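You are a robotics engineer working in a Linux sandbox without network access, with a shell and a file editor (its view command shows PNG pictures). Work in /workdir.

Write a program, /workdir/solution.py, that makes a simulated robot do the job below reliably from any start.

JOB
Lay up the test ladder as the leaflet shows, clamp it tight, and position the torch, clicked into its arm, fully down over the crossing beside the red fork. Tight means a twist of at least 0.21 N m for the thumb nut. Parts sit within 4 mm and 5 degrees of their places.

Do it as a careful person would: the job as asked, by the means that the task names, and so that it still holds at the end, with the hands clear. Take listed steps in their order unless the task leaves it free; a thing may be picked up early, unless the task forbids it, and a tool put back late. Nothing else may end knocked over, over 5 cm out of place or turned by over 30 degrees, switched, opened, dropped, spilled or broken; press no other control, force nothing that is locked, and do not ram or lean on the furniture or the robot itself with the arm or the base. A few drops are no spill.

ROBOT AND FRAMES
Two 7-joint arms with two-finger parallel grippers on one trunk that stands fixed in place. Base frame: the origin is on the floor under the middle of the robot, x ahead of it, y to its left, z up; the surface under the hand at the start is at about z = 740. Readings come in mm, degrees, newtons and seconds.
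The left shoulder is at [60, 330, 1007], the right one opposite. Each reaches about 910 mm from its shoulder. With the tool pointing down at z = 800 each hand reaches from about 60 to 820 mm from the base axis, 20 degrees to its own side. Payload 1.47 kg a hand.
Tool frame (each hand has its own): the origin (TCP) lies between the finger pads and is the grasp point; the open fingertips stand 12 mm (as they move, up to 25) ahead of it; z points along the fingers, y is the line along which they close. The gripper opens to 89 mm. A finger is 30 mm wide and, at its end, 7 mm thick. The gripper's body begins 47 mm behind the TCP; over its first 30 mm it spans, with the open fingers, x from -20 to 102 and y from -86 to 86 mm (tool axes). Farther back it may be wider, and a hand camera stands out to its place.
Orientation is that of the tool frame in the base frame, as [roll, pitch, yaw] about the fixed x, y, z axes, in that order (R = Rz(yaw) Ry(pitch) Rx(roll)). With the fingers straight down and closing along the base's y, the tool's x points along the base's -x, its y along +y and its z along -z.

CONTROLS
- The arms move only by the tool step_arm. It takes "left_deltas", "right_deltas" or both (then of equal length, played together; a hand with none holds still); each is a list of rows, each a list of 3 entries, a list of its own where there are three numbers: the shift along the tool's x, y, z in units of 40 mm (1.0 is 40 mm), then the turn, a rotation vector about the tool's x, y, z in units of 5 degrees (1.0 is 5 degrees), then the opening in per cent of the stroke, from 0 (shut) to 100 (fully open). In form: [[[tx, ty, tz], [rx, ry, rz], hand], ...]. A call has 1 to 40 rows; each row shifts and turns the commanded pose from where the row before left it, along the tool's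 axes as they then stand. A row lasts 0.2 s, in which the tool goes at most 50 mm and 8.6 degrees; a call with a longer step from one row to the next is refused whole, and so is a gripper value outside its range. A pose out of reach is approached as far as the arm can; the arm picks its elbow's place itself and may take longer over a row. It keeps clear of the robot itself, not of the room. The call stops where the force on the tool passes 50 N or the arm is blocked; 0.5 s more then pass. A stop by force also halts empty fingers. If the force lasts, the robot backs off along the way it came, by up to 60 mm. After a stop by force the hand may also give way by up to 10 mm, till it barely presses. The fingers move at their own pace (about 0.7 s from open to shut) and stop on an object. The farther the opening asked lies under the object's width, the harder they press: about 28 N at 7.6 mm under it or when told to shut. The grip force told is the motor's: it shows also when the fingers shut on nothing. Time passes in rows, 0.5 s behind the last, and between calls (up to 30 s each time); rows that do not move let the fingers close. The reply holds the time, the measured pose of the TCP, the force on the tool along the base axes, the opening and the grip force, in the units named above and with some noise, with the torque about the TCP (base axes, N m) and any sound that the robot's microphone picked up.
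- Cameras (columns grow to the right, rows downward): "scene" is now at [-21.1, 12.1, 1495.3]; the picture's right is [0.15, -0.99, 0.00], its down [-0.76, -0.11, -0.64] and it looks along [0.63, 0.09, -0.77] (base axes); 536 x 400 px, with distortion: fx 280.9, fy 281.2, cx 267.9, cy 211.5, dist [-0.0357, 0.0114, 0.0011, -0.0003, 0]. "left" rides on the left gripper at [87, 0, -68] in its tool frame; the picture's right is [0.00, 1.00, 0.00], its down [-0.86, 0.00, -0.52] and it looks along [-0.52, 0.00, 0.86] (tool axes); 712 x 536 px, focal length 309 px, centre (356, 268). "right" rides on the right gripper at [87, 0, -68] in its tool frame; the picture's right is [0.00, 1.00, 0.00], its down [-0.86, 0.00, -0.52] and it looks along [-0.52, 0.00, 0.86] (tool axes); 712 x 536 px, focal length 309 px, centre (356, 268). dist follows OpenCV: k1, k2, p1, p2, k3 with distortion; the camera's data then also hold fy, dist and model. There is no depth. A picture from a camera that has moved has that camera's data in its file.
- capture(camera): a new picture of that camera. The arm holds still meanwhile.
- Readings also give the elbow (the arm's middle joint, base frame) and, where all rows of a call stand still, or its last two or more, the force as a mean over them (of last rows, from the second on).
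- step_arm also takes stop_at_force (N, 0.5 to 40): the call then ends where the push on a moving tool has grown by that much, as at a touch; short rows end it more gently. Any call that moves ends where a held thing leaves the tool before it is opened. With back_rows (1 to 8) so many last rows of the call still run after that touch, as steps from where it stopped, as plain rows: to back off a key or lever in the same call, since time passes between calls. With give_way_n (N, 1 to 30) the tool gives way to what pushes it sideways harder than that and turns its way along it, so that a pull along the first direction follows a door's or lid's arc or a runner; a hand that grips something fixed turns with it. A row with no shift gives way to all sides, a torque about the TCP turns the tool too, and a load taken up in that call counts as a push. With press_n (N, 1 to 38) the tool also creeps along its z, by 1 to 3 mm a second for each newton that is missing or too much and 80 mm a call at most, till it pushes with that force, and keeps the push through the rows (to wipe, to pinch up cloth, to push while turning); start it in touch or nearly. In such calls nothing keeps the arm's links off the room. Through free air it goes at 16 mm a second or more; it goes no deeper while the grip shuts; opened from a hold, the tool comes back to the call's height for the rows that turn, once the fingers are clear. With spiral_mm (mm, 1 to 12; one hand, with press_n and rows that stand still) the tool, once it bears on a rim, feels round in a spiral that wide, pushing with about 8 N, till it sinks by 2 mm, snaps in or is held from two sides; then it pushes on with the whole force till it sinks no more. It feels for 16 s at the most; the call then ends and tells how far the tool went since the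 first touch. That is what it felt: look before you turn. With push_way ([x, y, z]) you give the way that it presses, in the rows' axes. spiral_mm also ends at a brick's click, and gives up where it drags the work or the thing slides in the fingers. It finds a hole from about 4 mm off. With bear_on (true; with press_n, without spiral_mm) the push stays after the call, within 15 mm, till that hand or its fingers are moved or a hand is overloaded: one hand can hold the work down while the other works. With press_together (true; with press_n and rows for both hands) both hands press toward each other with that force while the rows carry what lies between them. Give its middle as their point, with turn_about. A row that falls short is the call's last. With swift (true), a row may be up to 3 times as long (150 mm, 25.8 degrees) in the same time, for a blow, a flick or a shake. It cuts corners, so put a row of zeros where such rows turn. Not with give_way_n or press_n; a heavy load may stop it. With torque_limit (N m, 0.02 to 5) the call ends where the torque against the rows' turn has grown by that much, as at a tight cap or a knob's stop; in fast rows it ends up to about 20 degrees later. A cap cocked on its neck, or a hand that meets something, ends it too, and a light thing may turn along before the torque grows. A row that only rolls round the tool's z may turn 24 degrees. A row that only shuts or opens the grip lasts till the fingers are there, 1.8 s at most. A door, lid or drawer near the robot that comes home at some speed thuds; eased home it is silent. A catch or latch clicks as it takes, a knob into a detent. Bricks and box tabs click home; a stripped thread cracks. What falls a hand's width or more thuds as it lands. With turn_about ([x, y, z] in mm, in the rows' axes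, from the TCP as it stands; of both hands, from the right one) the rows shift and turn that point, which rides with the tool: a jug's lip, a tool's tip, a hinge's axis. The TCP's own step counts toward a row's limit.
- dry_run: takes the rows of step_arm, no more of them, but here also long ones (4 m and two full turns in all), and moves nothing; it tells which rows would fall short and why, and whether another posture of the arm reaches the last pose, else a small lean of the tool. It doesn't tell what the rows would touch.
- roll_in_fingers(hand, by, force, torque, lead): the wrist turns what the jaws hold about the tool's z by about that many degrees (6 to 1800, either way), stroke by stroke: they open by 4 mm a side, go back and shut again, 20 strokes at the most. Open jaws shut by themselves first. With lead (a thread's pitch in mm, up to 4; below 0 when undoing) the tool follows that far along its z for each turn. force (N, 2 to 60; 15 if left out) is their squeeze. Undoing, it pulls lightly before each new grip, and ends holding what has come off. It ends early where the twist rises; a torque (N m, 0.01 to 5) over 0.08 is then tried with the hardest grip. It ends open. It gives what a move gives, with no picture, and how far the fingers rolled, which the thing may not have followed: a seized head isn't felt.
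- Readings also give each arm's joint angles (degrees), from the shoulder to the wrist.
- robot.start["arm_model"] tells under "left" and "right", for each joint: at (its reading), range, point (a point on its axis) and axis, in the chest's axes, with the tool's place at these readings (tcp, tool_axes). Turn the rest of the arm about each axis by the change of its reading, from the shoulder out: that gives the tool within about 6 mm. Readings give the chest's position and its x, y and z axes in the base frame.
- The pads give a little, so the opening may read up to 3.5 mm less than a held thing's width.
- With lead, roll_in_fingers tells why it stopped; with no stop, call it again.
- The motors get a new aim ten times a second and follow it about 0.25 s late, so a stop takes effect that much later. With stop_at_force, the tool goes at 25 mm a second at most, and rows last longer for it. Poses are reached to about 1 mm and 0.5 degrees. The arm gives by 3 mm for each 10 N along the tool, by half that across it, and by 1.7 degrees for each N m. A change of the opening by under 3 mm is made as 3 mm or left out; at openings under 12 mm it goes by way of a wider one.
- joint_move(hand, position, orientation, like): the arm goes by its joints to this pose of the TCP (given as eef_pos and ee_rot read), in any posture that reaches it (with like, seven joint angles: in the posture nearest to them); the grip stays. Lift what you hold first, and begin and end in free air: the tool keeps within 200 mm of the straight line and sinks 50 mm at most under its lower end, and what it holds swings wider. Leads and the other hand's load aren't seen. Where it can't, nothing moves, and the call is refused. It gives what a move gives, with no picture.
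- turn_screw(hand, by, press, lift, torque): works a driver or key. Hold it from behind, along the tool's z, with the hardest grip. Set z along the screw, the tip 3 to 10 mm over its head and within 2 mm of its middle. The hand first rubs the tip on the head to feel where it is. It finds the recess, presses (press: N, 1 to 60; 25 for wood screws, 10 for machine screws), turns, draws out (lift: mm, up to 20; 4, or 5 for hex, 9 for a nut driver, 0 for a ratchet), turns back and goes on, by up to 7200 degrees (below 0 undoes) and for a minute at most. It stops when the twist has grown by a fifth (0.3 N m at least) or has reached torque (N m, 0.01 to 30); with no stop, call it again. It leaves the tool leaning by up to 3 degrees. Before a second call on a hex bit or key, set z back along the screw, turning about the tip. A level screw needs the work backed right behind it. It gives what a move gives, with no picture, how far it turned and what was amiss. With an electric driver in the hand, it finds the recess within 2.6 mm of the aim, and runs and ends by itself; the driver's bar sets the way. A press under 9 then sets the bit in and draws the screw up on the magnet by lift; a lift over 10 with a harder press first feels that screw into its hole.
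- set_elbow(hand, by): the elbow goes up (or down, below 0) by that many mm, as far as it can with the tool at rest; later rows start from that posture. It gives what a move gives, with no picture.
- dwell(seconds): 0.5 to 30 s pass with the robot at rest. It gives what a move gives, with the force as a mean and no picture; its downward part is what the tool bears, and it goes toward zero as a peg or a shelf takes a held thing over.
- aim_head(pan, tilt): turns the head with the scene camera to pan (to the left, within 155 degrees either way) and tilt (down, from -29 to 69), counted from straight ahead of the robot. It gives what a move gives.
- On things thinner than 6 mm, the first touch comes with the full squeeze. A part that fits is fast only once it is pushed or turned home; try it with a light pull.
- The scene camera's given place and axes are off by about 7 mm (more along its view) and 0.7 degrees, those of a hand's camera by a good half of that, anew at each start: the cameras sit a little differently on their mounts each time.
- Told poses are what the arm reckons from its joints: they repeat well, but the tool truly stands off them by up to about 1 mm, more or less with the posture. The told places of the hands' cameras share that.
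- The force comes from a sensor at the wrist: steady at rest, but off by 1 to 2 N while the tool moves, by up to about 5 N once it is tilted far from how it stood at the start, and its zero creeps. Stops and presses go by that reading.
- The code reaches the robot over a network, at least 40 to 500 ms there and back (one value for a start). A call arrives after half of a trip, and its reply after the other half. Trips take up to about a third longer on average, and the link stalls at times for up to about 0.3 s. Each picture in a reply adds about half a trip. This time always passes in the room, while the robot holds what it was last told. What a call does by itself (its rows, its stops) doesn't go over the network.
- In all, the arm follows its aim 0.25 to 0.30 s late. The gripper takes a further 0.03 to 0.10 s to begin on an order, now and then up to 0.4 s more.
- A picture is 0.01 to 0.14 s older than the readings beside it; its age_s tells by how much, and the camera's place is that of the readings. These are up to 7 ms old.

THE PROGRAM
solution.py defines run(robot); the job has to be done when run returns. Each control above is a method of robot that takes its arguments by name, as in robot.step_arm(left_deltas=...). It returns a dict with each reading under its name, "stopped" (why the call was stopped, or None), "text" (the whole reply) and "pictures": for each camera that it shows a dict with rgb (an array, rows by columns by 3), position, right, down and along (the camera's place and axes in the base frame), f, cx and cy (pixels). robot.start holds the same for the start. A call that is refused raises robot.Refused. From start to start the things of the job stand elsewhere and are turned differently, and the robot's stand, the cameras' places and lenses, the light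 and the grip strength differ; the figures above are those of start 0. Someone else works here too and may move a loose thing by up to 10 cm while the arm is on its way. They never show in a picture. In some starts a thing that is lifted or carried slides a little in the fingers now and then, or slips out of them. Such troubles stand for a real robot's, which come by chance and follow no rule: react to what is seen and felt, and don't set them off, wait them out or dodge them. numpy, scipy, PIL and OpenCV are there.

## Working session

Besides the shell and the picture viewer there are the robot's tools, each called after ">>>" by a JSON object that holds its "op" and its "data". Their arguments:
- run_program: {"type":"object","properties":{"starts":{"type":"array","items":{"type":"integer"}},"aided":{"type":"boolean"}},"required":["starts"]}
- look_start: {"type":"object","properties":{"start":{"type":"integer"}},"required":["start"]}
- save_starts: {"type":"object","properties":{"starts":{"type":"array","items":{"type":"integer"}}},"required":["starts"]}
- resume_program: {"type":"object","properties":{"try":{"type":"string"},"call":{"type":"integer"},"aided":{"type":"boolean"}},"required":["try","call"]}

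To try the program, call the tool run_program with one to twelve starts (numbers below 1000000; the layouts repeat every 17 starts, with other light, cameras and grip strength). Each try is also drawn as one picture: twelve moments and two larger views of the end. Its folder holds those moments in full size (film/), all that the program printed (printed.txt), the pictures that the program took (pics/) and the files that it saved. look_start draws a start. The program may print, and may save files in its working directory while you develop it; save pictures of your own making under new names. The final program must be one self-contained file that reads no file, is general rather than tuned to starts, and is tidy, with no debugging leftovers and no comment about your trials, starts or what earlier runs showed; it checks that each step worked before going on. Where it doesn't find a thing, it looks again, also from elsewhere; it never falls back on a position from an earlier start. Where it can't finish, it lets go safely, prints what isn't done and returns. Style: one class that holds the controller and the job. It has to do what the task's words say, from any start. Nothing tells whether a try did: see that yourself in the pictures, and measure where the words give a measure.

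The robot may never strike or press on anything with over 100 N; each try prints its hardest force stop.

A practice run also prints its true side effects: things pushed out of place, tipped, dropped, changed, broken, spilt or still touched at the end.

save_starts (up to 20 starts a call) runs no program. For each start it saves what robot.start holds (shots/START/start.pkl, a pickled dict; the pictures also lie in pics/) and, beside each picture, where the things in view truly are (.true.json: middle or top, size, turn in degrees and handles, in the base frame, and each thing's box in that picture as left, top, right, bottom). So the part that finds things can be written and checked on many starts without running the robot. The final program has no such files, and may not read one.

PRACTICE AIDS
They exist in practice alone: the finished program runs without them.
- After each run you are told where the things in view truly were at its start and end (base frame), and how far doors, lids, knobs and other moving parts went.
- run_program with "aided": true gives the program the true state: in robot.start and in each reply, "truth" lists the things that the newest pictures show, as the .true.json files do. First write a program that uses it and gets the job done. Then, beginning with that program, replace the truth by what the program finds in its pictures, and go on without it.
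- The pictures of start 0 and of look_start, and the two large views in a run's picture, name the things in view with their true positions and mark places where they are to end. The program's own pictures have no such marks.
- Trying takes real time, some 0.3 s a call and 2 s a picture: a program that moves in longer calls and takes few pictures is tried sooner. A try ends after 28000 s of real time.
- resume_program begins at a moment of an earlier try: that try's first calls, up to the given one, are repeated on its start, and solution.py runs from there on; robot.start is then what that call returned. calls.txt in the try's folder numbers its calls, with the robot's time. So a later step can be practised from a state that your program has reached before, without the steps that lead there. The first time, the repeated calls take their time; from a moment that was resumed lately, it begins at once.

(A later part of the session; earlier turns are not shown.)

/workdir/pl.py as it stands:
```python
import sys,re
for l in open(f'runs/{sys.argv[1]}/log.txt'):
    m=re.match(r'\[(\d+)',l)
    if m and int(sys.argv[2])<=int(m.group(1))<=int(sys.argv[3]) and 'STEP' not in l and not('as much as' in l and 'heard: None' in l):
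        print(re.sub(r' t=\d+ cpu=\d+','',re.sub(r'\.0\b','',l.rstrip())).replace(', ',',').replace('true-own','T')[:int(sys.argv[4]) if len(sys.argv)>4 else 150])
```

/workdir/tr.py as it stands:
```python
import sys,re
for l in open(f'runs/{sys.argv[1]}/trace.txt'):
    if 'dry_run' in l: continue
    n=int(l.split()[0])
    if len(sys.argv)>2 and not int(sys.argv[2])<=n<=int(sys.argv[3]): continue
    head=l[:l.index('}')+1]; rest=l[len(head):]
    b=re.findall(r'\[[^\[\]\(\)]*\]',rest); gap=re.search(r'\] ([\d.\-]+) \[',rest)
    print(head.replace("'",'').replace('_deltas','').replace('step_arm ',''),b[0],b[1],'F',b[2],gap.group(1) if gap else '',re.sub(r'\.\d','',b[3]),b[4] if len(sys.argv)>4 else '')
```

View /workdir/runs/033_start25/film.png

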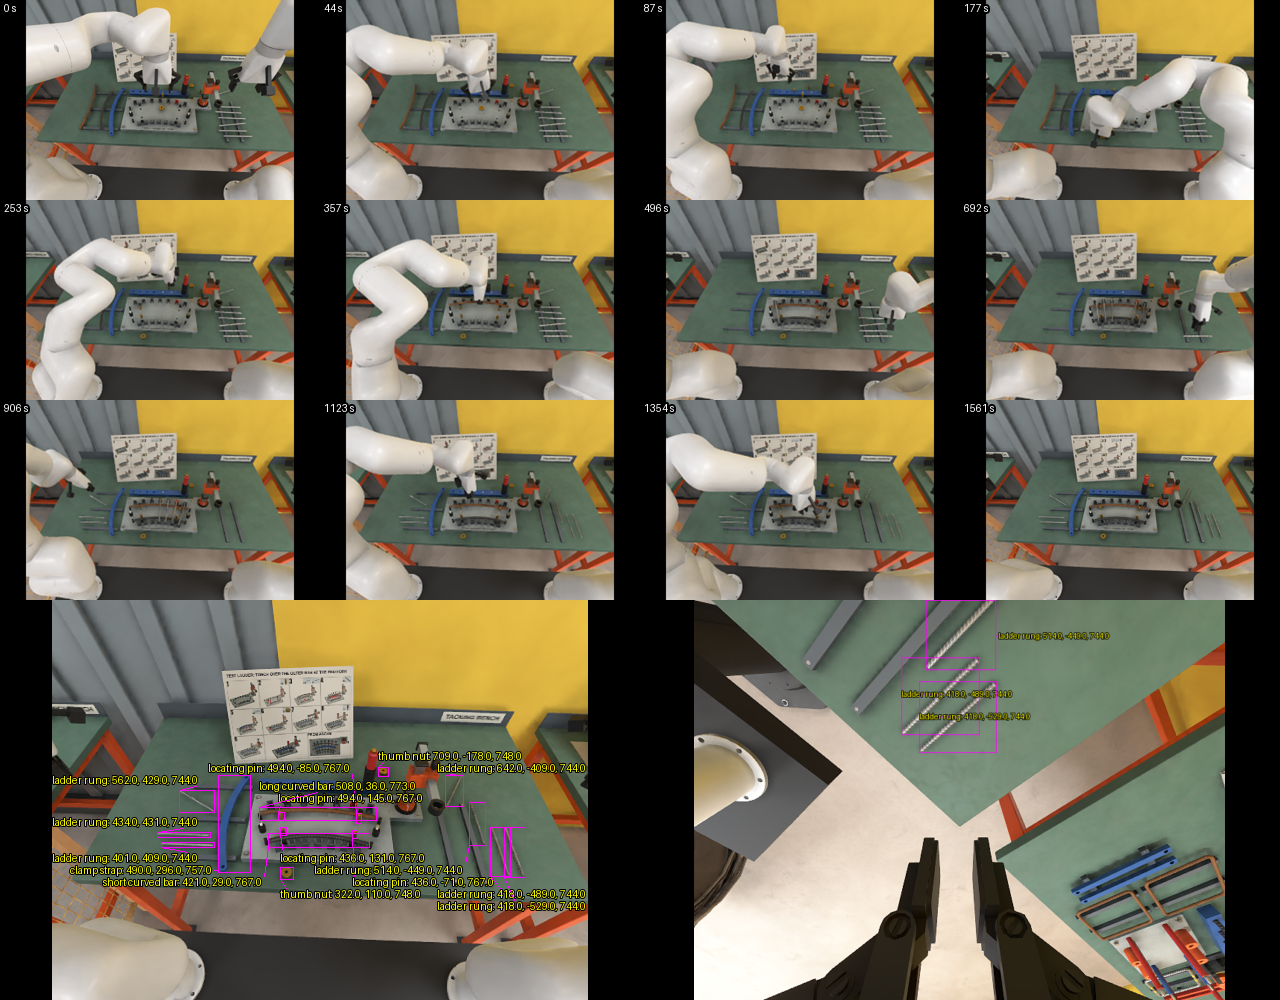

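```bash
cd /workdir && python3 pl.py 033_start25 585 2000 220 | head -40; echo; python3 pl.py 033_start31 80 300 240 | head -70
```

```text
[588] confirm rung[-35,-129,780]z[0.96,-0.28,0]S sc 0.89 moved 1.2 [585,588] T [-1.2,-1.3,-0.4] tilt 2 yaw 73
[593] took rung[-35,-129,780]z[0.96,-0.28,0]S ASIDE->[148,-440,744] r C7 [t0 g22 c0] [t0 g18 c1 d0] gap 8
[597] felt short 2.9 at [149,-440,767] F [0.3,-0.6,1.1]
[603] confirm rung[148,-439,746]z[0.87,-0.5,0] sc 0.94 moved 2.3 [600,603] T [-0.1,-1.5,-0.7] tilt 0 yaw 60
[603] lose long bar[28,6,768]z[0.01,-1,-0.03]
[603] lose short bar[-61,0,766]z[-0,-1,-0]S
[617] confirm nut[-172,81,748]z[-0,0,1] sc 0.91 moved 0.4 [614,611] T [0.1,-0.9,-0.8] tilt 0 yaw 115
[617] detect 4 views: long bar[28,7,768]z[0.02,-1,-0.03]0.85 short bar[-61,1,766]z[-0,-1,0]S0.70 missing {}
[617] IMPROVISE long bar[28,7,768]z[0.02,-1,-0.03] True
[617] IMPROVISE short bar[-61,1,766]z[-0,-1,0]S True
[617] SETBACK a long bar cannot be moved < make_room work_on advance step step
[617] lose long bar[28,7,768]z[0.02,-1,-0.03]
[617] lose short bar[-61,1,766]z[-0,-1,0]S
[629] confirm nut[-172,81,748]z[-0,0,1] sc 0.95 moved 0.1 [626,623,629] T [0.2,-0.9,-0.8] tilt 0 yaw 115
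[629] detect 4 views: long bar[28,7,768]z[0.02,-1,-0.03]0.85 short bar[-61,0,766]z[-0,-1,-0]S0.79 missing {}
[629] IMPROVISE long bar[28,7,768]z[0.02,-1,-0.03] True
[629] IMPROVISE short bar[-61,0,766]z[-0,-1,-0]S True
[629] SETBACK a long bar cannot be moved < make_room work_on advance step step
[629] lose long bar[28,7,768]z[0.02,-1,-0.03]
[629] lose short bar[-61,0,766]z[-0,-1,-0]S
[641] confirm nut[-172,81,748]z[-0,0,1] sc 0.96 moved 0.1 [638,641] T [0.1,-0.9,-0.8] tilt 0 yaw 115
[641] detect 4 views: long bar[28,7,768]z[0.02,-1,-0.03]0.86 short bar[-59,1,763]z[-0,-1,0]0.62 missing {}
[641] IMPROVISE long bar[28,7,768]z[0.02,-1,-0.03] True
[641] IMPROVISE short bar[-59,1,763]z[-0,-1,0] True
[641] SETBACK a long bar cannot be moved < make_room work_on advance step step
[641] lose long bar[28,7,768]z[0.02,-1,-0.03]
[641] lose short bar[-59,1,763]z[-0,-1,0]
[653] confirm nut[-172,81,749]z[-0,0,1] sc 0.92 moved 0.2 [653,647] T [0,-1,-0.8] tilt 0 yaw 115
[653] detect 4 views: long bar[28,7,768]z[0.01,-1,-0.03]0.84 short bar[-61,0,766]z[-0,-1,0]S0.81 missing {}
[653] IMPROVISE long bar[28,7,768]z[0.01,-1,-0.03] True
[653] IMPROVISE short bar[-61,0,766]z[-0,-1,0]S True
[653] SETBACK a long bar cannot be moved < make_room work_on advance step step
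[653] lose long bar[28,7,768]z[0.01,-1,-0.03]
[653] lose short bar[-61,0,766]z[-0,-1,0]S
[665] confirm nut[-172,81,749]z[-0,0,1] sc 0.96 moved 0.5 [662,665] T [0.5,-0.9,-0.8] tilt 0 yaw 115
[665] detect 4 views: long bar[28,6,768]z[0.02,-1,-0.03]0.86 short bar[-59,1,763]z[-0,-1,-0]0.58 missing {}
[665] IMPROVISE long bar[28,6,768]z[0.02,-1,-0.03] True
[665] IMPROVISE short bar[-59,1,763]z[-0,-1,-0] True
[665] SETBACK a long bar cannot be moved < make_room work_on advance step step
[665] lose long bar[28,6,768]z[0.02,-1,-0.03]

[87] ring False [0,0] 0 [-43,-298]
[87] detect 26 views: torch[141,-151,837]z[-0,-0,1]0.84 strap[-4,282,757]z[1,0.01,-0]0.93 long bar[72,375,761]z[-1,0.03,0.01]0.81 short bar[-55,312,759]z[-1,-0.01,-0]0.88 rung[-46,-407,756]z[0.09,1,0]1.00 rung[-173,-412,756]z[0.23,0.97,-0]0
[87] PLAN nut[34,-40,769]z[0,0,1] ASIDE->[-172,-140,748] l C82 [t0 g35 c13] [t0 g39 c7 d0]
[95] confirm nut[34,-40,769]z[0,0,1] sc 0.87 moved 0.2 [92,95] T [-0.7,-1.3,-0.8] tilt 0 yaw -157
[100] took nut[34,-40,769]z[0,0,1] ASIDE->[-172,-140,748] l C17 [t0 g35 c10] [t0 g39 c6 d0] gap 29.3
[109] confirm nut[-171,-139,749]z[-0,0,1] sc 0.80 moved 1.5 [106,109] T [-0.5,-1.1,-0.4] tilt 0 yaw -139
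[109] PLAN pin[109,16,758]z[0.75,-0.03,0.66]->[-0,115,767] l C33 [t13 g26 c3] [t36 g24 c21 d4]
[115] confirm pin[110,15,757]z[0.69,0,0.73] sc 0.79 moved 4.2 [112,115] T [0.7,-0.3,0.4] tilt 49 yaw 22
[120] took pin[110,15,757]z[0.69,0,0.73]->[-0,115,767] l C33 [t7 g26 c2] [t36 g24 c21 d4] gap 13.7
[124] felt short 11.7 at [-10,97,801] F [-0.5,0.4,0]
[125]    step_arm stopped: stopped in row 4 (left hand): it sank and bears again,or is held from two sides; the commanded pose is now the measured one heard: None
[125] EASED 10.7 -> -0.2
[131] confirm pin[0,114,767]z[-0,-0,1]S sc 0.90 moved 1.5 [128,131] T [-0.1,-0.1,-0.2] tilt 0 yaw 75
[131] PLAN pin[-164,91,763]z[0,-0,1]->[-58,101,767] l C10 [t12 g26 c4] [t12 g24 c4 d0]
[137] confirm pin[-164,90,763]z[0,0,1] sc 0.95 moved 1.2 [134,137] T [0.9,-0.1,-0.4] tilt 0 yaw 70
[142] took pin[-164,90,763]z[0,0,1]->[-58,101,767] l C7 [t12 g26 c2] [t12 g24 c3 d0] gap 14.1
[151] confirm pin[-58,101,768]z[-0,0,1]S sc 0.93 moved 1 [148,151] T [0.5,-1.1,-1.5] tilt 0 yaw 69
[151] PLAN pin[195,45,763]z[-0,-0,1]->[-58,-101,767] l C7 [t0 g26 c6] [t0 g24 c1 d0]
[157] confirm pin[195,43,763]z[0,0,1] sc 0.97 moved 1.2 [154,157] T [0,0,-0.7] tilt 0 yaw -167
[162] took pin[195,43,763]z[0,0,1]->[-58,-101,767] l C7 [t0 g26 c6] [t0 g24 c1 d0] gap 13.7
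[171] confirm pin[-58,-101,768]z[0,0,1]S sc 0.93 moved 0.6 [168,171] T [-0,-0.3,-0.7] tilt 0 yaw 133
[171] PLAN pin[206,-177,763]z[-0,0,1]->[-0,-115,767] l C93 [t45 g26 c48] [t45 g24 c33 d7]
[178] confirm pin[206,-179,763]z[-0,0,1] sc 0.93 moved 1.7 [174,178] T [-0.3,1.1,-0.3] tilt 0 yaw 138
[184] took pin[206,-179,763]z[-0,0,1]->[-0,-115,767] l C114 [t62 g26 c53] [t62 g24 c56 d7] gap 13.7
[186]    step_arm stopped: stopped in row 4 (left hand): the held thing left the tool; the commanded pose is now the measured one heard: None
[186] SETBACK the left hand was stopped: stopped in row 4 (left hand): the held thing left the tool; the commanded pose is now the measured one < move travel travel deliver carry_out
[194] detect 2 views: pin[231,-127,755]z[0.59,-0.41,0.69]0.63 missing {}
[194] PLAN pin[231,-127,755]z[0.59,-0.41,0.69]->[-0,-115,767] l C76 [t16 g26 c15] [t62 g24 c56 d7]
[200] confirm pin[235,-129,748]z[0.85,-0.52,0.02] sc 0.89 moved 25.5 [197,200] T [-1,-0.4,-1.3] tilt 90 yaw 58
[200] PLAN pin[235,-129,748]z[0.85,-0.52,0.02] ASIDE->[-140,-500,747] l C166 [t21 g26 c10] [t21 g24 c6 d0]
[206] confirm pin[235,-129,749]z[0.85,-0.53,0.03] sc 0.85 moved 1.7 [203,206] T [-1.1,-0.3,-2.8] tilt 90 yaw 58
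[212] SETBACK a grip missed < grip take take carry_out carry_out
[212] PLAN pin[235,-129,749]z[0.85,-0.53,0.03] ASIDE->[-140,-500,747] l C194 [t22 g26 c37] [t21 g24 c7 d0]
[218] lose pin[235,-129,749]z[0.85,-0.53,0.03]
[218] NOT CONFIRMED pin[235,-129,749]z[0.85,-0.53,0.03] sc 0.10 moved 42.8 [215,218] T [77.8,-41.4,-16.5] tilt 90 yaw -104
[224] detect 2 views: pin[312,-169,749]z[0.97,-0.24,-0.03]0.90 missing {}
[224] lose pin[312,-169,749]z[0.97,-0.24,-0.03]
[230] detect 2 views: pin[313,-169,748]z[0.97,-0.24,-0]0.81 missing {}
[230] IMPROVISE pin[313,-169,748]z[0.97,-0.24,-0] False
[230] IMPROVISE pin[313,-169,748]z[0.97,-0.24,-0] False
[230] IMPROVISE pin[313,-169,748]z[0.97,-0.24,-0] False
[230] IMPROVISE pin[313,-169,748]z[0.97,-0.24,-0] False
[230] SETBACK a pin cannot be moved < make_room work_on advance step step
[230] lose pin[313,-169,748]z[0.97,-0.24,-0]
[236] confirm rung[197,-320,744]z[0.05,1,-0] sc 0.96 moved 1.4 [233,236] T [-0.8,0.2,-0.1] tilt 0 yaw -3
[236] detect 2 views: pin[313,-169,748]z[0.97,-0.24,0]0.92 missing {}
[236] IMPROVISE pin[313,-169,748]z[0.97,-0.24,0] False
[236] IMPROVISE pin[313,-169,748]z[0.97,-0.24,0] False
[236] IMPROVISE pin[313,-169,748]z[0.97,-0.24,0] False
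[236] IMPROVISE pin[313,-169,748]z[0.97,-0.24,0] False
[236] SETBACK a pin cannot be moved < make_room work_on advance step step
[236] lose pin[313,-169,748]z[0.97,-0.24,0]
[242] detect 2 views: pin[313,-169,748]z[0.97,-0.24,0]0.82 missing {}
[242] IMPROVISE pin[313,-169,748]z[0.97,-0.24,0] False
[242] IMPROVISE pin[313,-169,748]z[0.97,-0.24,0] False
[242] IMPROVISE pin[313,-169,748]z[0.97,-0.24,0] False
[242] IMPROVISE pin[313,-169,748]z[0.97,-0.24,0] False
[242] SETBACK a pin cannot be moved < make_room work_on advance step step
[242] lose pin[313,-169,748]z[0.97,-0.24,0]
[248] confirm rung[197,-320,744]z[0.05,1,0] sc 0.96 moved 0.2 [245,248] T [-0.7,0.1,-0.1] tilt 0 yaw -3
[248] detect 2 views: pin[313,-169,748]z[0.97,-0.24,0]0.93 missing {}
[248] IMPROVISE pin[313,-169,748]z[0.97,-0.24,0] False
[248] IMPROVISE pin[313,-169,748]z[0.97,-0.24,0] False
[248] IMPROVISE pin[313,-169,748]z[0.97,-0.24,0] False
[248] IMPROVISE pin[313,-169,748]z[0.97,-0.24,0] False
[248] SETBACK a pin cannot be moved < make_room work_on advance step step
[248] lose pin[313,-169,748]z[0.97,-0.24,0]
[254] detect 2 views: pin[313,-169,747]z[0.97,-0.24,0]0.81 missing {}
[254] IMPROVISE pin[313,-169,747]z[0.97,-0.24,0] False
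[254] IMPROVISE pin[313,-169,747]z[0.97,-0.24,0] False
```

View /workdir/runs/033_start31/film.png

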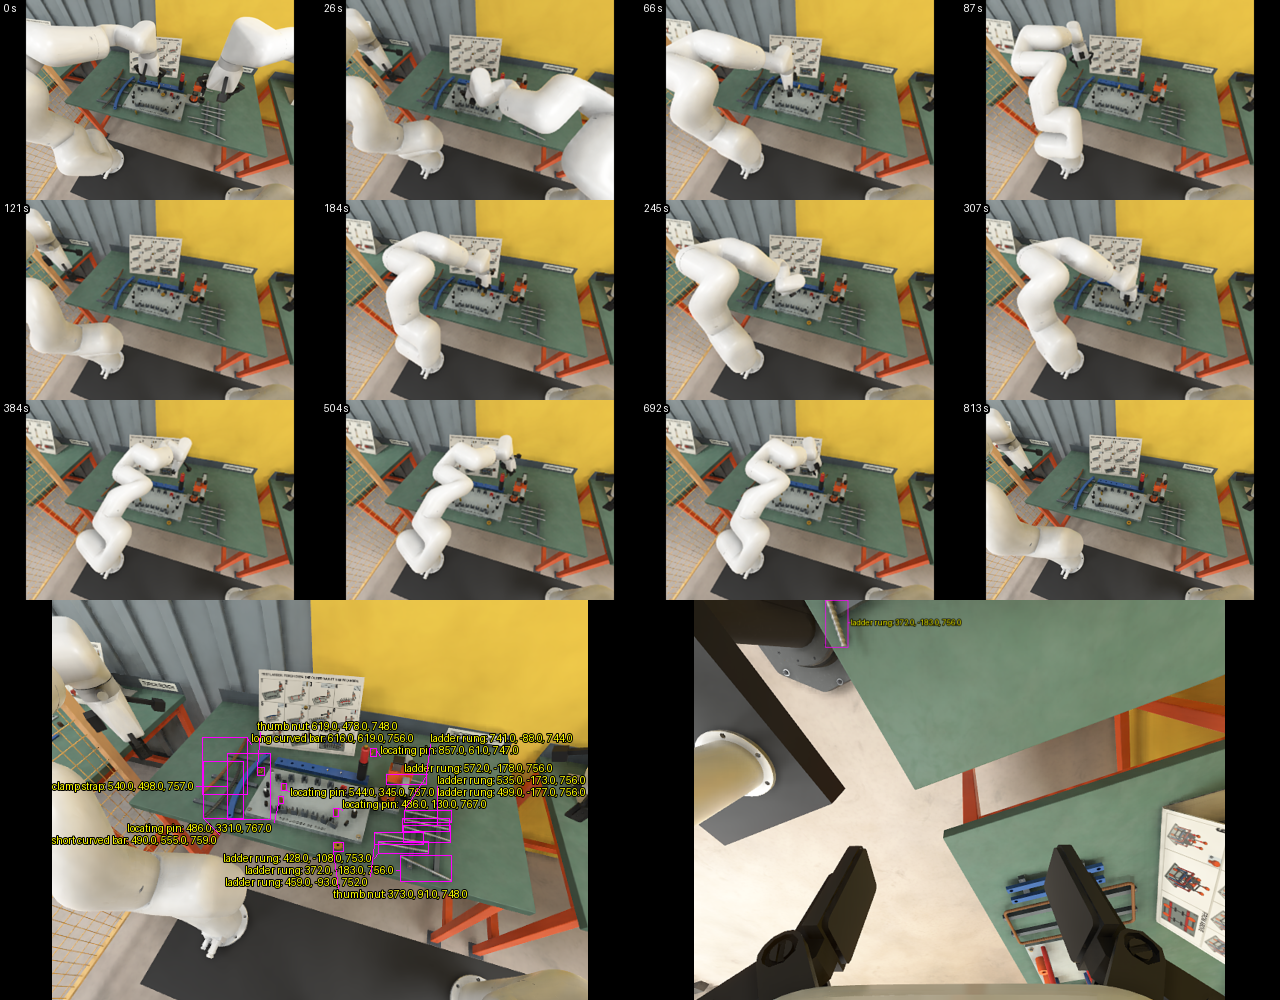

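```bash
cd /workdir && python3 tr.py 033_start31 174 216 | cut -c1-230; ls runs/033_start31/pics | sed -n 40,80p | tr '\n' ' '; cat rp.py | head -60
```

```text
176 t=336.1 {left: 40} [756.3, 110.6, 813.2] [-179.6, -44.9, -96.5] F [-0.5, 0.3, -0.1] 26.4 [-8, 75, 39, 41, 7, 69, -95] 
177 t=337.7 set_elbow {hand: left, by: 150} [756.4, 110.4, 813.6] [-179.6, -44.9, -96.5] F [-0.4, 0.7, -0.1] 26.4 [-8, 75, 39, 41, 7, 69, -95] 
180 t=342.3 {left: 4} [749.2, 114.5, 798.7] [-179.9, -61.8, -89.5] F [-0.2, 0.1, -0.4] 26.4 [-20, 76, 47, 58, 18, 57, -104] 
181 t=344.0 set_elbow {hand: left, by: 150} [749.5, 114.8, 798.6] [179.9, -61.8, -89.3] F [-0.1, 0.3, -0.1] 26.4 [-6, 68, 16, 55, 51, 67, -115] 
182 t=347.4 {left: 12, stop_at_force: 4.5} [749.7, 75.8, 774.8] [179.8, -61.8, -89.2] F [-0.1, 0.2, 0.0] 26.4 [-2, 72, 17, 52, 51, 64, -115] 
183 t=348.9 {left: 2} [749.8, 75.9, 775.0] [179.8, -61.8, -89.3] F [-0.2, 0.2, 0.1] 13.7 [-2, 72, 17, 52, 51, 64, -115] 
184 t=350.4 {left: 3, stop_at_force: 15} [750.1, 75.8, 782.5] [179.8, -61.8, -89.2] F [-0.4, 0.3, -0.4] 13.7 [-3, 71, 17, 53, 51, 64, -114] 
186 t=352.8 {left: 15} [712.7, 147.7, 851.6] [179.9, -62.0, -89.2] F [-0.2, 0.1, -0.8] 0.0 [-12, 53, 18, 74, 53, 66, -119] 
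187 t=354.4 {left: 2} [712.6, 147.4, 852.1] [-179.9, -62.0, -89.4] F [-0.2, 0.6, -0.2] 26.0 [-12, 53, 18, 74, 53, 67, -119] 
188 t=357.7 {left: 12, stop_at_force: 10} [711.9, 187.6, 874.7] [-179.9, -62.0, -89.4] F [0.0, 0.7, -0.3] 26.0 [-16, 51, 17, 74, 51, 71, -118] 
190 t=360.7 {left: 8} [715.7, 185.9, 899.3] [-176.6, -17.7, -100.4] F [0.1, 0.6, -0.4] 26.0 [5, 42, 2, 69, 17, 66, -99] 
193 t=364.2 {left: 7} [673.9, 138.1, 906.3] [-164.2, 9.0, -118.6] F [-0.4, 0.5, -0.1] 26.0 [22, 25, -4, 99, -6, 38, -96] 
196 t=370.6 {left: 8} [765.2, 156.6, 862.9] [-169.3, 14.6, -98.6] F [-0.4, 0.6, -0.4] 26.0 [23, 53, -9, 57, -9, 60, -77] 
199 t=375.0 {left: 12} [762.2, 119.8, 825.4] [176.2, -16.0, -37.1] F [-0.3, 0.9, -0.1] 26.0 [18, 53, -7, 65, 20, 49, -34] 
202 t=381.7 {left: 12} [769.2, 154.4, 855.5] [-169.3, 14.8, -98.3] F [-0.6, 0.6, -0.4] 26.0 [23, 55, -10, 55, -8, 61, -77] 
205 t=387.6 {left: 14} [772.0, 113.9, 816.1] [174.9, -21.0, -29.8] F [-0.1, 0.6, 0.0] 26.0 [19, 52, -6, 70, 23, 40, -30] 
208 t=391.6 {left: 2} [771.8, 113.7, 817.1] [174.5, -21.4, -29.7] F [-0.3, 0.6, 0.0] 26.0 [18, 52, -6, 70, 24, 40, -31] 
209 t=394.9 {left: 12, stop_at_force: 4.5} [783.8, 101.6, 774.3] [174.5, -21.4, -29.7] F [-0.1, 0.4, 0.3] 26.0 [18, 60, -5, 63, 24, 38, -30] 
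210 t=396.4 {left: 2} [783.6, 101.6, 774.3] [174.5, -21.4, -29.7] F [-0.3, 0.4, 0.2] 0.0 [18, 60, -5, 64, 24, 38, -30] 
211 t=398.2 {left: 2} [783.6, 101.6, 774.3] [174.5, -21.3, -29.7] F [-0.2, 0.2, 0.1] 26.0 [18, 60, -5, 64, 24, 38, -30] 
212 t=401.5 {left: 12, stop_at_force: 10} [771.5, 113.9, 817.0] [174.5, -21.3, -29.7] F [-0.4, 0.1, -0.8] 26.0 [18, 52, -5, 70, 23, 39, -30] 
214 t=408.2 {left: 14} [769.2, 153.7, 858.0] [-169.2, 14.8, -98.3] F [-0.4, 0.5, -0.1] 26.0 [23, 55, -9, 55, -9, 61, -77] 
071_left.png 074_left.json 074_left.png 078_left.json 078_left.png 081_left.json 081_left.png 085_left.json 085_left.png 088_left.json 088_left.png 094_right.json 094_right.png 099_right.json 099_right.png 102_right.json 102_right.png 106_right.json 106_right.png 112_left.json 112_left.png 116_left.json 116_left.png 129_left.json 129_left.png 132_left.json 132_left.png 135_left.json 135_left.png 139_left.json 139_left.png 154_left.json 154_left.png 157_left.json 157_left.png 160_left.json 160_left.png 164_left.json 164_left.png 176_left.json 176_left.png """Replay of recorded runs."""
from devjob import *
import json, glob
from PIL import Image
np.set_printoptions(suppress=True,linewidth=200,precision=2)
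_cache={}
def recs(run):
    if run not in _cache: _cache[run]=records(run)
    return _cache[run]
def job_at(run,n):
    rec=recs(run); J=LadderJob(Record(start=next(d for w,k,d in rec if w=='start')))
    restore(J,[d for w,k,d in rec if w=='state' and k<=n][-1]); J.begun=True; return J
def view_at(J,run,n):
    d=next(d for w,k,d in recs(run) if w=='view' and k==n)
    if run+'p' not in _cache: _cache[run+'p']=[(f,json.load(open(f))) for f in sorted(glob.glob(f'/workdir/runs/{run}/pics/*.json'),key=lambda f:int(os.path.basename(f).split('_')[0])) if '/000_' not in f]
    order=[k for w,k,e in recs(run) if w=='view'].index(n); cam=apply(d['tool'],CAMERA)
    i=min(range(len(_cache[run+'p'])),key=lambda i:abs(i-order)+1000*(np.linalg.norm(_cache[run+'p'][i][1]['position']-cam)>12))
    f,pic=_cache[run+'p'][i]; pic=dict(pic); assert np.linalg.norm(pic['position']-cam)<12
    pic['rgb']=np.array(Image.open(f[:-4]+'png').convert('RGB'))
    v=make_view(pic); v.hand,v.gap,v.tool,v.truth,v.n,v.load=d['hand'],d['gap'],d['tool'],d['truth'],n,d['load']
    return J.prepare(v)
def truths(J,v):
    L=v.truth['things'] if isinstance(v.truth,dict) else (v.truth or [])
    return [dict(t,c=apply(np.linalg.inv(J.jig[v.hand]),np.array(t['centre'],float)),kind=TN.get(t['name'])) for t in L if 'centre' in t]
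def overlay(v,solids,colour=None):
    im=np.ascontiguousarray(v.rgb[...,::-1])
    if colour:
        like,mute=likeness(v,colour); im=np.dstack([like]*3); m=cv2.resize(mute,like.shape[::-1],interpolation=0)>0; im[m]=im[m]//2+np.uint8([90,0,0])
    if solids:
        for q in project(v,outline(v,solids,5)[0])[0]: cv2.circle(im,tuple(np.round(q).astype(int).tolist()),1,(255,0,255),-1)
    return im
def near_view(J,run,n): return view_at(J,run,min((k for w,k,d in recs(run) if w=='view'),key=lambda k:abs(k-n)))
```

```bash
cd /workdir && python3 an.py 033_start30 033_start23 033_start37 | cut -c1-240
```

```text
== 033_start30 [1070 t=2342 cpu=338] END ['torch[20.0, -95.0, 861.0]z[0.0, 
   [128] pin[196,-156,763]z[0,-0,1]->[-58,-101,767] l C8 [t0 g26 c7] [t0 g24 c1 d0]
      [144] EASED 14.4 -> 0.2
   [195] short bar[-6,474,747]z[-0.96,0.27,0]->[-61,0,767] l C32 [t0 g28 c1] [t0 g19 c31 d0]
      [201] NOT CONFIRMED short bar[-6,474,747]z[-0.96,0.27,0] sc 0.60 moved 0.8 [198,201] T [-36.7,41.4,0.4] tilt 0 yaw 164
      [207] detect 2 views: short bar[-42,516,747]z[-0.96,0.27,-0]1.00 missing {}
   [335] rung[-118,-430,756]z[0.06,1,-0]->[-25,-87,778] r C26 [t18 g22 c20] [t15 g18 c4 d0]
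      [349] SETBACK the right hand was stopped: stopped in row 5 (right hand): the held thing left the tool; the commanded pose is now the me
      [357] detect 2 views: rung[-121,-425,756]z[0.04,1,-0]0.96 missing {}
   [443] nut[230,-200,749]z[0,0,1]->[-46,163,808] l C13 [t16 g42 c7] [t16 g39 c5 d0]
      [456]    step_arm stopped: stopped in row 6 (left hand): the held thing left the tool; the commanded pose is now the measured one heard
      [456] SETBACK the left hand was stopped: stopped in row 6 (left hand): the held thing left the tool; the commanded pose is now the meas
      [466] confirm nut[128,-225,749]z[0,-0,1] sc 0.52 moved 0.4 [466,463] T [0.5,1.7,-1.5] tilt 0 yaw -106
      [466] detect 2 views: nut[205,-109,749]z[0,-0,1]0.74 missing {}
   [479] nut[205,-109,749]z[0,-0,1]->[-46,163,808] l C10 [t8 g42 c6] [t8 g39 c3 d0]
      [508] detect 2 views: nut[129,-224,752]z[-0.27,-0.2,0.94]0.67 missing {}
   [532] nut[129,-224,752]z[-0.27,-0.2,0.94]->[-46,-163,808] r C29 [t26 g42 c13] [t36 g39 c8 d0]
      [545]    step_arm stopped: stopped in row 8 (right hand): the held thing left the tool; the commanded pose is now the measured one hear
      [545] SETBACK the right hand was stopped: stopped in row 8 (right hand): the held thing left the tool; the commanded pose is now the me
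      [554] detect 2 views: missing {'nut': 1}
      [560] detect 4 views: nut[175,-358,748]z[-0,0,-1]0.74 missing {}
   [597] nut[175,-358,748]z[-0,0,-1] ASIDE->[-44,-500,756] r C189 [t56 g42 c31] [t34 g39 c9 d0]
      [611] SETBACK the right hand was stopped: stopped in row 14 (right hand): the held thing left the tool; the commanded pose is now the m
      [619] detect 2 views: nut[-5,-424,748]z[0,-0,-1]0.87 missing {}
      [639] detect 2 views: nut[-4,-423,753]z[-0.04,-0.44,-0.9]0.83 missing {}
   [639] nut[-4,-423,753]z[-0.04,-0.44,-0.9] ASIDE->[-44,-500,756] r C173 [t37 g42 c21] [t28 g39 c6 d0]
      [651] detect 2 views: nut[-4,-423,749]z[-0,0,-1]0.81 missing {}
   [673] nut[-4,-423,749]z[-0,0,-1] ASIDE->[-44,-500,756] r C205 [t56 g42 c52] [t34 g39 c9 d0]
      [714] detect 2 views: nut[-4,-424,749]z[0,-0,-1]0.79 missing {}
   [740] nut[-4,-424,749]z[0,-0,-1] ASIDE->[-44,-500,756] r C231 [t56 g35 c59] [t34 g39 c8 d0]
      [783] detect 2 views: nut[-4,-423,751]z[-0.04,-0.32,-0.95]0.85 missing {}
   [783] nut[-4,-423,751]z[-0.04,-0.32,-0.95] ASIDE->[-44,-500,756] r C183 [t44 g42 c30] [t28 g39 c9 d0]
      [800] detect 2 views: nut[-5,-424,751]z[0.25,0.14,-0.96]0.78 missing {}
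      [800] SETBACK a nut cannot be moved < make_room work_on advance step step
      [806] detect 2 views: nut[-5,-424,751]z[0.27,0.1,-0.96]0.78 missing {}
      [806] SETBACK a nut cannot be moved < make_room work_on advance step step
      [812] detect 2 views: nut[-5,-424,750]z[0.24,0.17,-0.95]0.80 missing {}
      [812] SETBACK a nut cannot be moved < make_room work_on advance step step
      [818] detect 2 views: nut[-5,-424,751]z[0.17,0.12,-0.98]0.76 missing {}
      [818] SETBACK a nut cannot be moved < make_room work_on advance step step
      [824] detect 2 views: nut[-5,-424,751]z[0.11,0.18,-0.98]0.78 missing {}
      [824] SETBACK a nut cannot be moved < make_room work_on advance step step
      [830] detect 2 views: nut[-4,-423,750]z[-0.23,-0.11,-0.97]0.75 missing {}
      [830] IMPROVISE nut[-4,-423,750]z[-0.23,-0.11,-0.97] True
      [830] IMPROVISE nut[-4,-423,750]z[-0.23,-0.11,-0.97] True
      [830] IMPROVISE nut[-4,-423,750]z[-0.23,-0.11,-0.97] True
      [830] IMPROVISE nut[-4,-423,750]z[-0.23,-0.11,-0.97] True
      [830] NUDGE nut[-4,-423,750]z[-0.23,-0.11,-0.97] gap 0 way [22,12,0] right [7,-423,785] [-0,0,-1]
      [843] detect 2 views: nut[6,-418,751]z[-0.07,-0.32,-0.94]0.83 missing {}
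   [843] nut[6,-418,751]z[-0.07,-0.32,-0.94] ASIDE->[-44,-500,756] r C180 [t44 g42 c28] [t28 g39 c8 d0]
      [855] detect 2 views: nut[6,-418,749]z[-0,0,-1]0.84 missing {}
   [855] nut[6,-418,749]z[-0,0,-1] ASIDE->[-44,-500,756] r C200 [t56 g42 c48] [t34 g39 c9 d0]
      [867] detect 2 views: nut[6,-418,751]z[-0.24,-0.11,-0.97]0.80 missing {}
      [867] IMPROVISE nut[6,-418,751]z[-0.24,-0.11,-0.97] True
      [867] IMPROVISE nut[6,-418,751]z[-0.24,-0.11,-0.97] True
      [867] IMPROVISE nut[6,-418,751]z[-0.24,-0.11,-0.97] True
      [867] IMPROVISE nut[6,-418,751]z[-0.24,-0.11,-0.97] True
      [867] NUDGE nut[6,-418,751]z[-0.24,-0.11,-0.97] gap 0 way [22,12,0] right [16,-413,786] [-0,-0,-1]
      [880] detect 2 views: nut[18,-412,750]z[0.24,0.11,-0.96]0.84 missing {}
      [886] detect 2 views: nut[19,-412,749]z[0,-0,-1]0.85 missing {}
   [907] nut[-41,-501,754]z[-0.01,-1,0.01]->[-46,-163,808] r C68 [t27 g42 c21] [t62 g39 c35 d0]
      [924] EASED 5.5 -> -0.5
   [988] torch[209,15,755]z[0.66,-0.75,-0.01] ASIDE->[148,-440,754] r C122 [t22 g44 c32] [t18 g44 c4 d0]
      [997] NOT CONFIRMED torch[209,15,755]z[0.66,-0.75,-0.01] sc 0.35 moved 16.4 [993,997] 
      [1005] detect 2 views: torch[210,13,756]z[0.66,-0.75,-0.03]0.61 missing {}
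== 033_start23 [683 t=1432 cpu=116] END ['torch[20.0, -96.0, 861.0]z[0.0, -
   [172] pin[-139,-240,765]z[-0.02,-0.01,1]->[-58,-101,767] l C3 [t1 g26 c1] [t0 g24 c2 d0]
      [199] detect 2 views: pin[111,-170,760]z[0.72,0.08,0.69]0.75 missing {}
   [220] pin[111,-170,760]z[0.72,0.08,0.69]->[-0,-115,767] l C63 [t7 g26 c7] [t54 g24 c45 d7]
      [232] SETBACK a grip missed < grip take take carry_out carry_out
   [232] pin[111,-170,760]z[0.72,0.06,0.69]->[-0,-115,767] r C75 [t7 g26 c12] [t54 g24 c44 d7]
      [249] EASED 8.4 -> 5.1
      [250] SETBACK a pin would not go into its seat < deliver carry_out carry_out work_on advance
   [259] pin[110,-171,758]z[0.69,0.04,0.72]->[-0,-115,767] r C86 [t10 g26 c15] [t54 g18 c65 d7]
      [272] detect 2 views: pin[109,-172,761]z[0.78,0.1,0.62]0.80 missing {}
   [459] rung[180,-389,744]z[0.09,1,0]->[-35,-129,778] r C9 [t0 g22 c0] [t0 g18 c3 d0]
      [467] NOT CONFIRMED rung[180,-389,744]z[0.09,1,0] sc 0.61 moved 0.6 [463,467] T [-28.9,-53.9,-1.1] tilt 0 yaw -5
      [473] detect 2 views: rung[139,-465,744]z[0.09,1,-0]0.97 missing {}
   [473] rung[139,-465,744]z[0.09,1,-0]->[-35,-129,778] r C9 [t0 g22 c0] [t0 g18 c2 d0]
      [507] confirm pin[0,115,769]z[-0,-0,1]S sc 0.92 moved 1.3 [498,501,504,507] T [-58.4,-14,-1.4] tilt 0 yaw -68
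== 033_start37 [649 t=1430 cpu=101] END ['torch[21.0, -97.0, 862.0]z[0.0, 0
   [166] pin[109,-120,759]z[0.7,0.03,0.72]->[-0,-115,767] l C68 [t11 g26 c16] [t54 g24 c47 d7]
      [182] EASED 8.7 -> 6.2
      [183] SETBACK a pin would not go into its seat < deliver carry_out carry_out work_on advance
   [233] long bar[-4,400,759]z[1,-0,-0]->[29,0,767] l C85 [t14 g28 c38] [t14 g19 c31 d3]
      [262] detect 2 views: short bar[-63,455,747]z[-0.99,-0.17,0]0.98 missing {}
      [262] NUDGE short bar[-63,455,747]z[-0.99,-0.17,0] gap 20 way [-95,0,0] left [-188,449,769] [0.02,0.14,-0.99]
      [275] detect 2 views: short bar[-159,456,747]z[-0.98,-0.18,0]0.95 missing {}
   [379] rung[33,-424,756]z[0.07,1,-0]->[-18,-44,778] l C5 [t0 g22 c0] [t0 g18 c1 d0]
      [395]    step_arm stopped: stopped in row 10 (left hand): the held thing left the tool; the commanded pose is now the measured one hear
      [395] SETBACK the left hand was stopped: stopped in row 10 (left hand): the held thing left the tool; the commanded pose is now the mea
      [403] detect 2 views: rung[35,-351,760]z[0.39,-0.91,-0.11]0.90 missing {}
   [423] rung[-83,-433,756]z[0.06,1,-0]->[-25,-87,778] l C12 [t0 g22 c4] [t0 g18 c1 d0]
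      [436] SETBACK the left hand was stopped: stopped in row 1 (left hand): the held thing left the tool; the commanded pose is now the meas
      [444] detect 2 views: rung[-84,-433,756]z[-0.04,-1,-0]0.98 missing {}
   [464] rung[-115,-433,756]z[0.06,-1,-0]->[-35,-129,778] l C17 [t0 g22 c7] [t0 g18 c3 d0]
      [499] confirm pin[-59,101,767]z[0,-0,1]S sc 0.93 moved 1 [490,493,496,499] T [59.4,14.9,-0.8] tilt 0 yaw -61
   [551] nut[117,-440,748]z[0,0,1]->[-46,-163,808] l C1 [t0 g42 c0] [t0 g39 c1 d0]
      [568] EASED 5.8 -> -0
```

```bash
cd /workdir && python3 an.py 033_start18 033_start28 033_start32 033_start41 033_start43 033_start36 033_start50 | cut -c1-200
```

```text
== 033_start18 [547 t=1251 cpu=84] END ['torch[20.0, -96.0, 861.0]z[0.0, 0.
   [325] rung[-10,-408,756]z[-0,-1,-0]->[-25,87,778] r C2 [t0 g22 c1] [t0 g18 c1 d0]
      [343] EASED 7.6 -> -0.2
   [444] nut[161,-331,749]z[-0,0,1]->[-46,163,808] r C19 [t26 g42 c9] [t26 g39 c6 d0]
      [480] NOT CONFIRMED nut[-46,-163,803]z[0,0,1]S sc 0.88 moved 7.5 [476,480] T [0.4,0.4,-3] tilt 0 yaw 172
      [486] detect 2 views: nut[-46,-163,803]z[0,0,1]S0.95 missing {}
      [500] confirm nut[-46,163,803]z[0,0,1]S sc 0.82 moved 3.4 [497,500] T [-0,-0.8,-3.8] tilt 0 yaw 133
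== 033_start28 [678 t=1568 cpu=216] END ['torch[20.0, -95.0, 861.0]z[-0.0, 
   [457] nut[-171,-59,749]z[0,0,1]->[-46,163,808] l C1 [t0 g42 c0] [t0 g39 c0 d0]
      [484] detect 2 views: nut[118,-216,752]z[0.67,0.03,0.74]0.63 missing {}
      [484] IMPROVISE nut[118,-216,752]z[0.67,0.03,0.74] True
      [484] IMPROVISE nut[118,-216,752]z[0.67,0.03,0.74] True
      [484] IMPROVISE nut[118,-216,752]z[0.67,0.03,0.74] True
      [504] IMPROVISE nut[118,-216,752]z[0.67,0.03,0.74] True
   [504] nut[118,-216,752]z[0.67,0.03,0.74] ASIDE->[-172,60,748] r C108 [t29 g42 c36] [t43 g39 c11 d0]
      [511] IMPROVISE nut[118,-216,753]z[0.71,0.03,0.7] True
   [546] nut[-173,62,749]z[-0,0,1]->[-46,-163,808] r C1 [t0 g42 c0] [t0 g39 c0 d0]
      [581] NOT CONFIRMED nut[-46,163,803]z[0,0,1]S sc 0.78 moved 8.1 [578,581] T [-0.4,0.5,-1.1] tilt 0 yaw 180
      [587] detect 2 views: nut[-46,163,804]z[0,-0,1]S0.89 missing {}
== 033_start32 [638 t=1370 cpu=179] END ['torch[20.0, -95.0, 861.0]z[0.0, -
   [194] pin[109,206,763]z[0,-0,1]->[-58,-101,767] l C3 [t0 g26 c1] [t0 g24 c2 d0]
      [210] EASED 14.9 -> 0.3
      [222] detect 2 views: nut[48,26,775]z[-0.58,-0.19,-0.79]0.67 missing {}
      [222] IMPROVISE nut[48,26,775]z[-0.58,-0.19,-0.79] True
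      [222] IMPROVISE nut[48,26,775]z[-0.58,-0.19,-0.79] True
      [222] IMPROVISE nut[48,26,775]z[-0.58,-0.19,-0.79] True
      [222] IMPROVISE nut[48,26,775]z[-0.58,-0.19,-0.79] True
      [222] NUDGE nut[48,26,775]z[-0.58,-0.19,-0.79] gap 0 way [-25,0,0] left [48,26,812] [-0,0,-1]
      [235] detect 2 views: nut[39,25,769]z[0,0,1]0.90 missing {}
   [317] rung[159,-334,744]z[0.32,0.95,0]->[-25,87,778] r C41 [t28 g22 c9] [t28 g18 c14 d0]
      [325] NOT CONFIRMED rung[159,-334,744]z[0.32,0.95,0] sc 0.63 moved 1 [322,325] T [8.7,-70.9,-1.2] tilt 0 yaw -19
      [332] detect 2 views: rung[169,-403,744]z[0.32,0.95,-0]1.02 missing {}
== 033_start41 [611 t=1291 cpu=97] END ['torch[19.0, -95.0, 861.0]z[0.0, 0.
   [405] rung[117,-406,744]z[0.17,0.99,-0]->[-35,-129,778] r C9 [t0 g22 c0] [t0 g18 c3 d0]
      [439] NOT CONFIRMED pin[-0,116,767]z[0,-0,1]S sc 0.82 moved 4.3 [430,433,436,439] T [-1.6,-1.2,-2.3] tilt 0 yaw -75
      [445] detect 2 views: pin[1,116,767]z[0,-0,1]S0.94 missing {}
== 033_start43 [586 t=1456 cpu=90] END ['torch[21.0, -96.0, 862.0]z[0.0, 0.
   [172] pin[208,54,763]z[-0,-0,1]->[-0,-115,767] l C4 [t0 g26 c1] [t0 g24 c3 d0]
      [199] detect 2 views: long bar[-4,479,747]z[-0.91,0.42,0]0.98 missing {}
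   [304] rung[188,-354,744]z[0.5,-0.86,0]->[-18,44,778] l C18 [t5 g22 c3] [t0 g18 c2 d0]
      [315] SETBACK the left hand was stopped: stopped in row 3 (left hand): the held thing left the tool; the commanded pose is now the meas
      [323] detect 2 views: rung[190,-353,744]z[0.51,-0.86,0]1.01 missing {}
   [436] strap[-3,281,757]z[1,-0,-0]->[-16,0,787] l C1 [t0 g36 c1] [t0 g33 c0 d0]
      [454] EASED 11.4 -> -0.1
== 033_start36 [563 t=1247 cpu=83] END ['torch[20.0, -97.0, 861.0]z[-0.0, 0
   [112] pin[108,162,763]z[-0,0,1]->[-0,115,767] l C0 [t0 g26 c0] [t0 g24 c0 d0]
      [128] EASED 8.2 -> 6.6
   [405] strap[-5,282,757]z[1,0,-0]->[-16,0,787] l C1 [t0 g36 c1] [t0 g33 c0 d0]
      [424] EASED 16.3 -> 6
== 033_start50 [646 t=1585 cpu=153] END ['torch[21.0, -96.0, 861.0]z[-0.0, 
   [93] nut[22,-13,769]z[-0,-0,1] ASIDE->[-76,-500,748] l C52 [t0 g42 c2] [t0 g39 c0 d0]
      [106]    step_arm stopped: stopped in row 13 (left hand): the held thing left the tool; the commanded pose is now the measured one hear
      [106] SETBACK the left hand was stopped: stopped in row 13 (left hand): the held thing left the tool; the commanded pose is now the mea
      [114] detect 2 views: nut[-85,-196,768]z[0,0,1]0.87 missing {}
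   [195] long bar[11,445,751]z[-0.94,-0.34,0.05]->[29,0,767] l C63 [t13 g20 c10] [t0 g19 c24 d0]
      [221] EASED 7.4 -> 1
   [462] nut[13,-348,753]z[0.64,0.58,0.5] ASIDE->[-28,-500,756] l C180 [t56 g42 c44] [t25 g39 c6 d0]
      [469] confirm nut[14,-347,751]z[0.62,0.56,0.55] sc 0.56 moved 3.9 [466,469] T [-0.5,-0.3,0.6] tilt 56 yaw 133
      [477] detect 2 views: nut[13,-348,752]z[0.54,0.6,0.59]0.74 missing {}
   [477] nut[13,-348,752]z[0.54,0.6,0.59] ASIDE->[-28,-500,756] l C200 [t63 g42 c61] [t25 g39 c9 d0]
      [485] confirm nut[14,-347,752]z[0.62,0.56,0.55] sc 0.55 moved 3.4 [482,485] T [-0.6,-0.2,0.1] tilt 56 yaw 133
      [493] detect 2 views: nut[13,-348,752]z[0.54,0.6,0.59]0.75 missing {}
   [493] nut[13,-348,752]z[0.54,0.6,0.59] ASIDE->[-28,-500,756] l C200 [t63 g42 c61] [t25 g39 c9 d0]
      [501] confirm nut[14,-347,751]z[0.64,0.55,0.53] sc 0.55 moved 3.6 [498,501] T [-0.3,-0.2,0.4] tilt 56 yaw 133
      [509] detect 2 views: nut[13,-348,751]z[0.59,0.56,0.58]0.66 missing {}
      [509] IMPROVISE nut[13,-348,751]z[0.59,0.56,0.58] True
   [509] nut[13,-348,751]z[0.59,0.56,0.58] ASIDE->[-28,-500,756] l C172 [t65 g42 c49] [t29 g39 c9 d0]
      [518] confirm nut[13,-348,755]z[0.59,0.59,0.55] sc 0.62 moved 5.1 [514,518] T [0.6,0.6,-3.3] tilt 56 yaw 133
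      [518] IMPROVISE nut[13,-348,755]z[0.59,0.59,0.55] True
```

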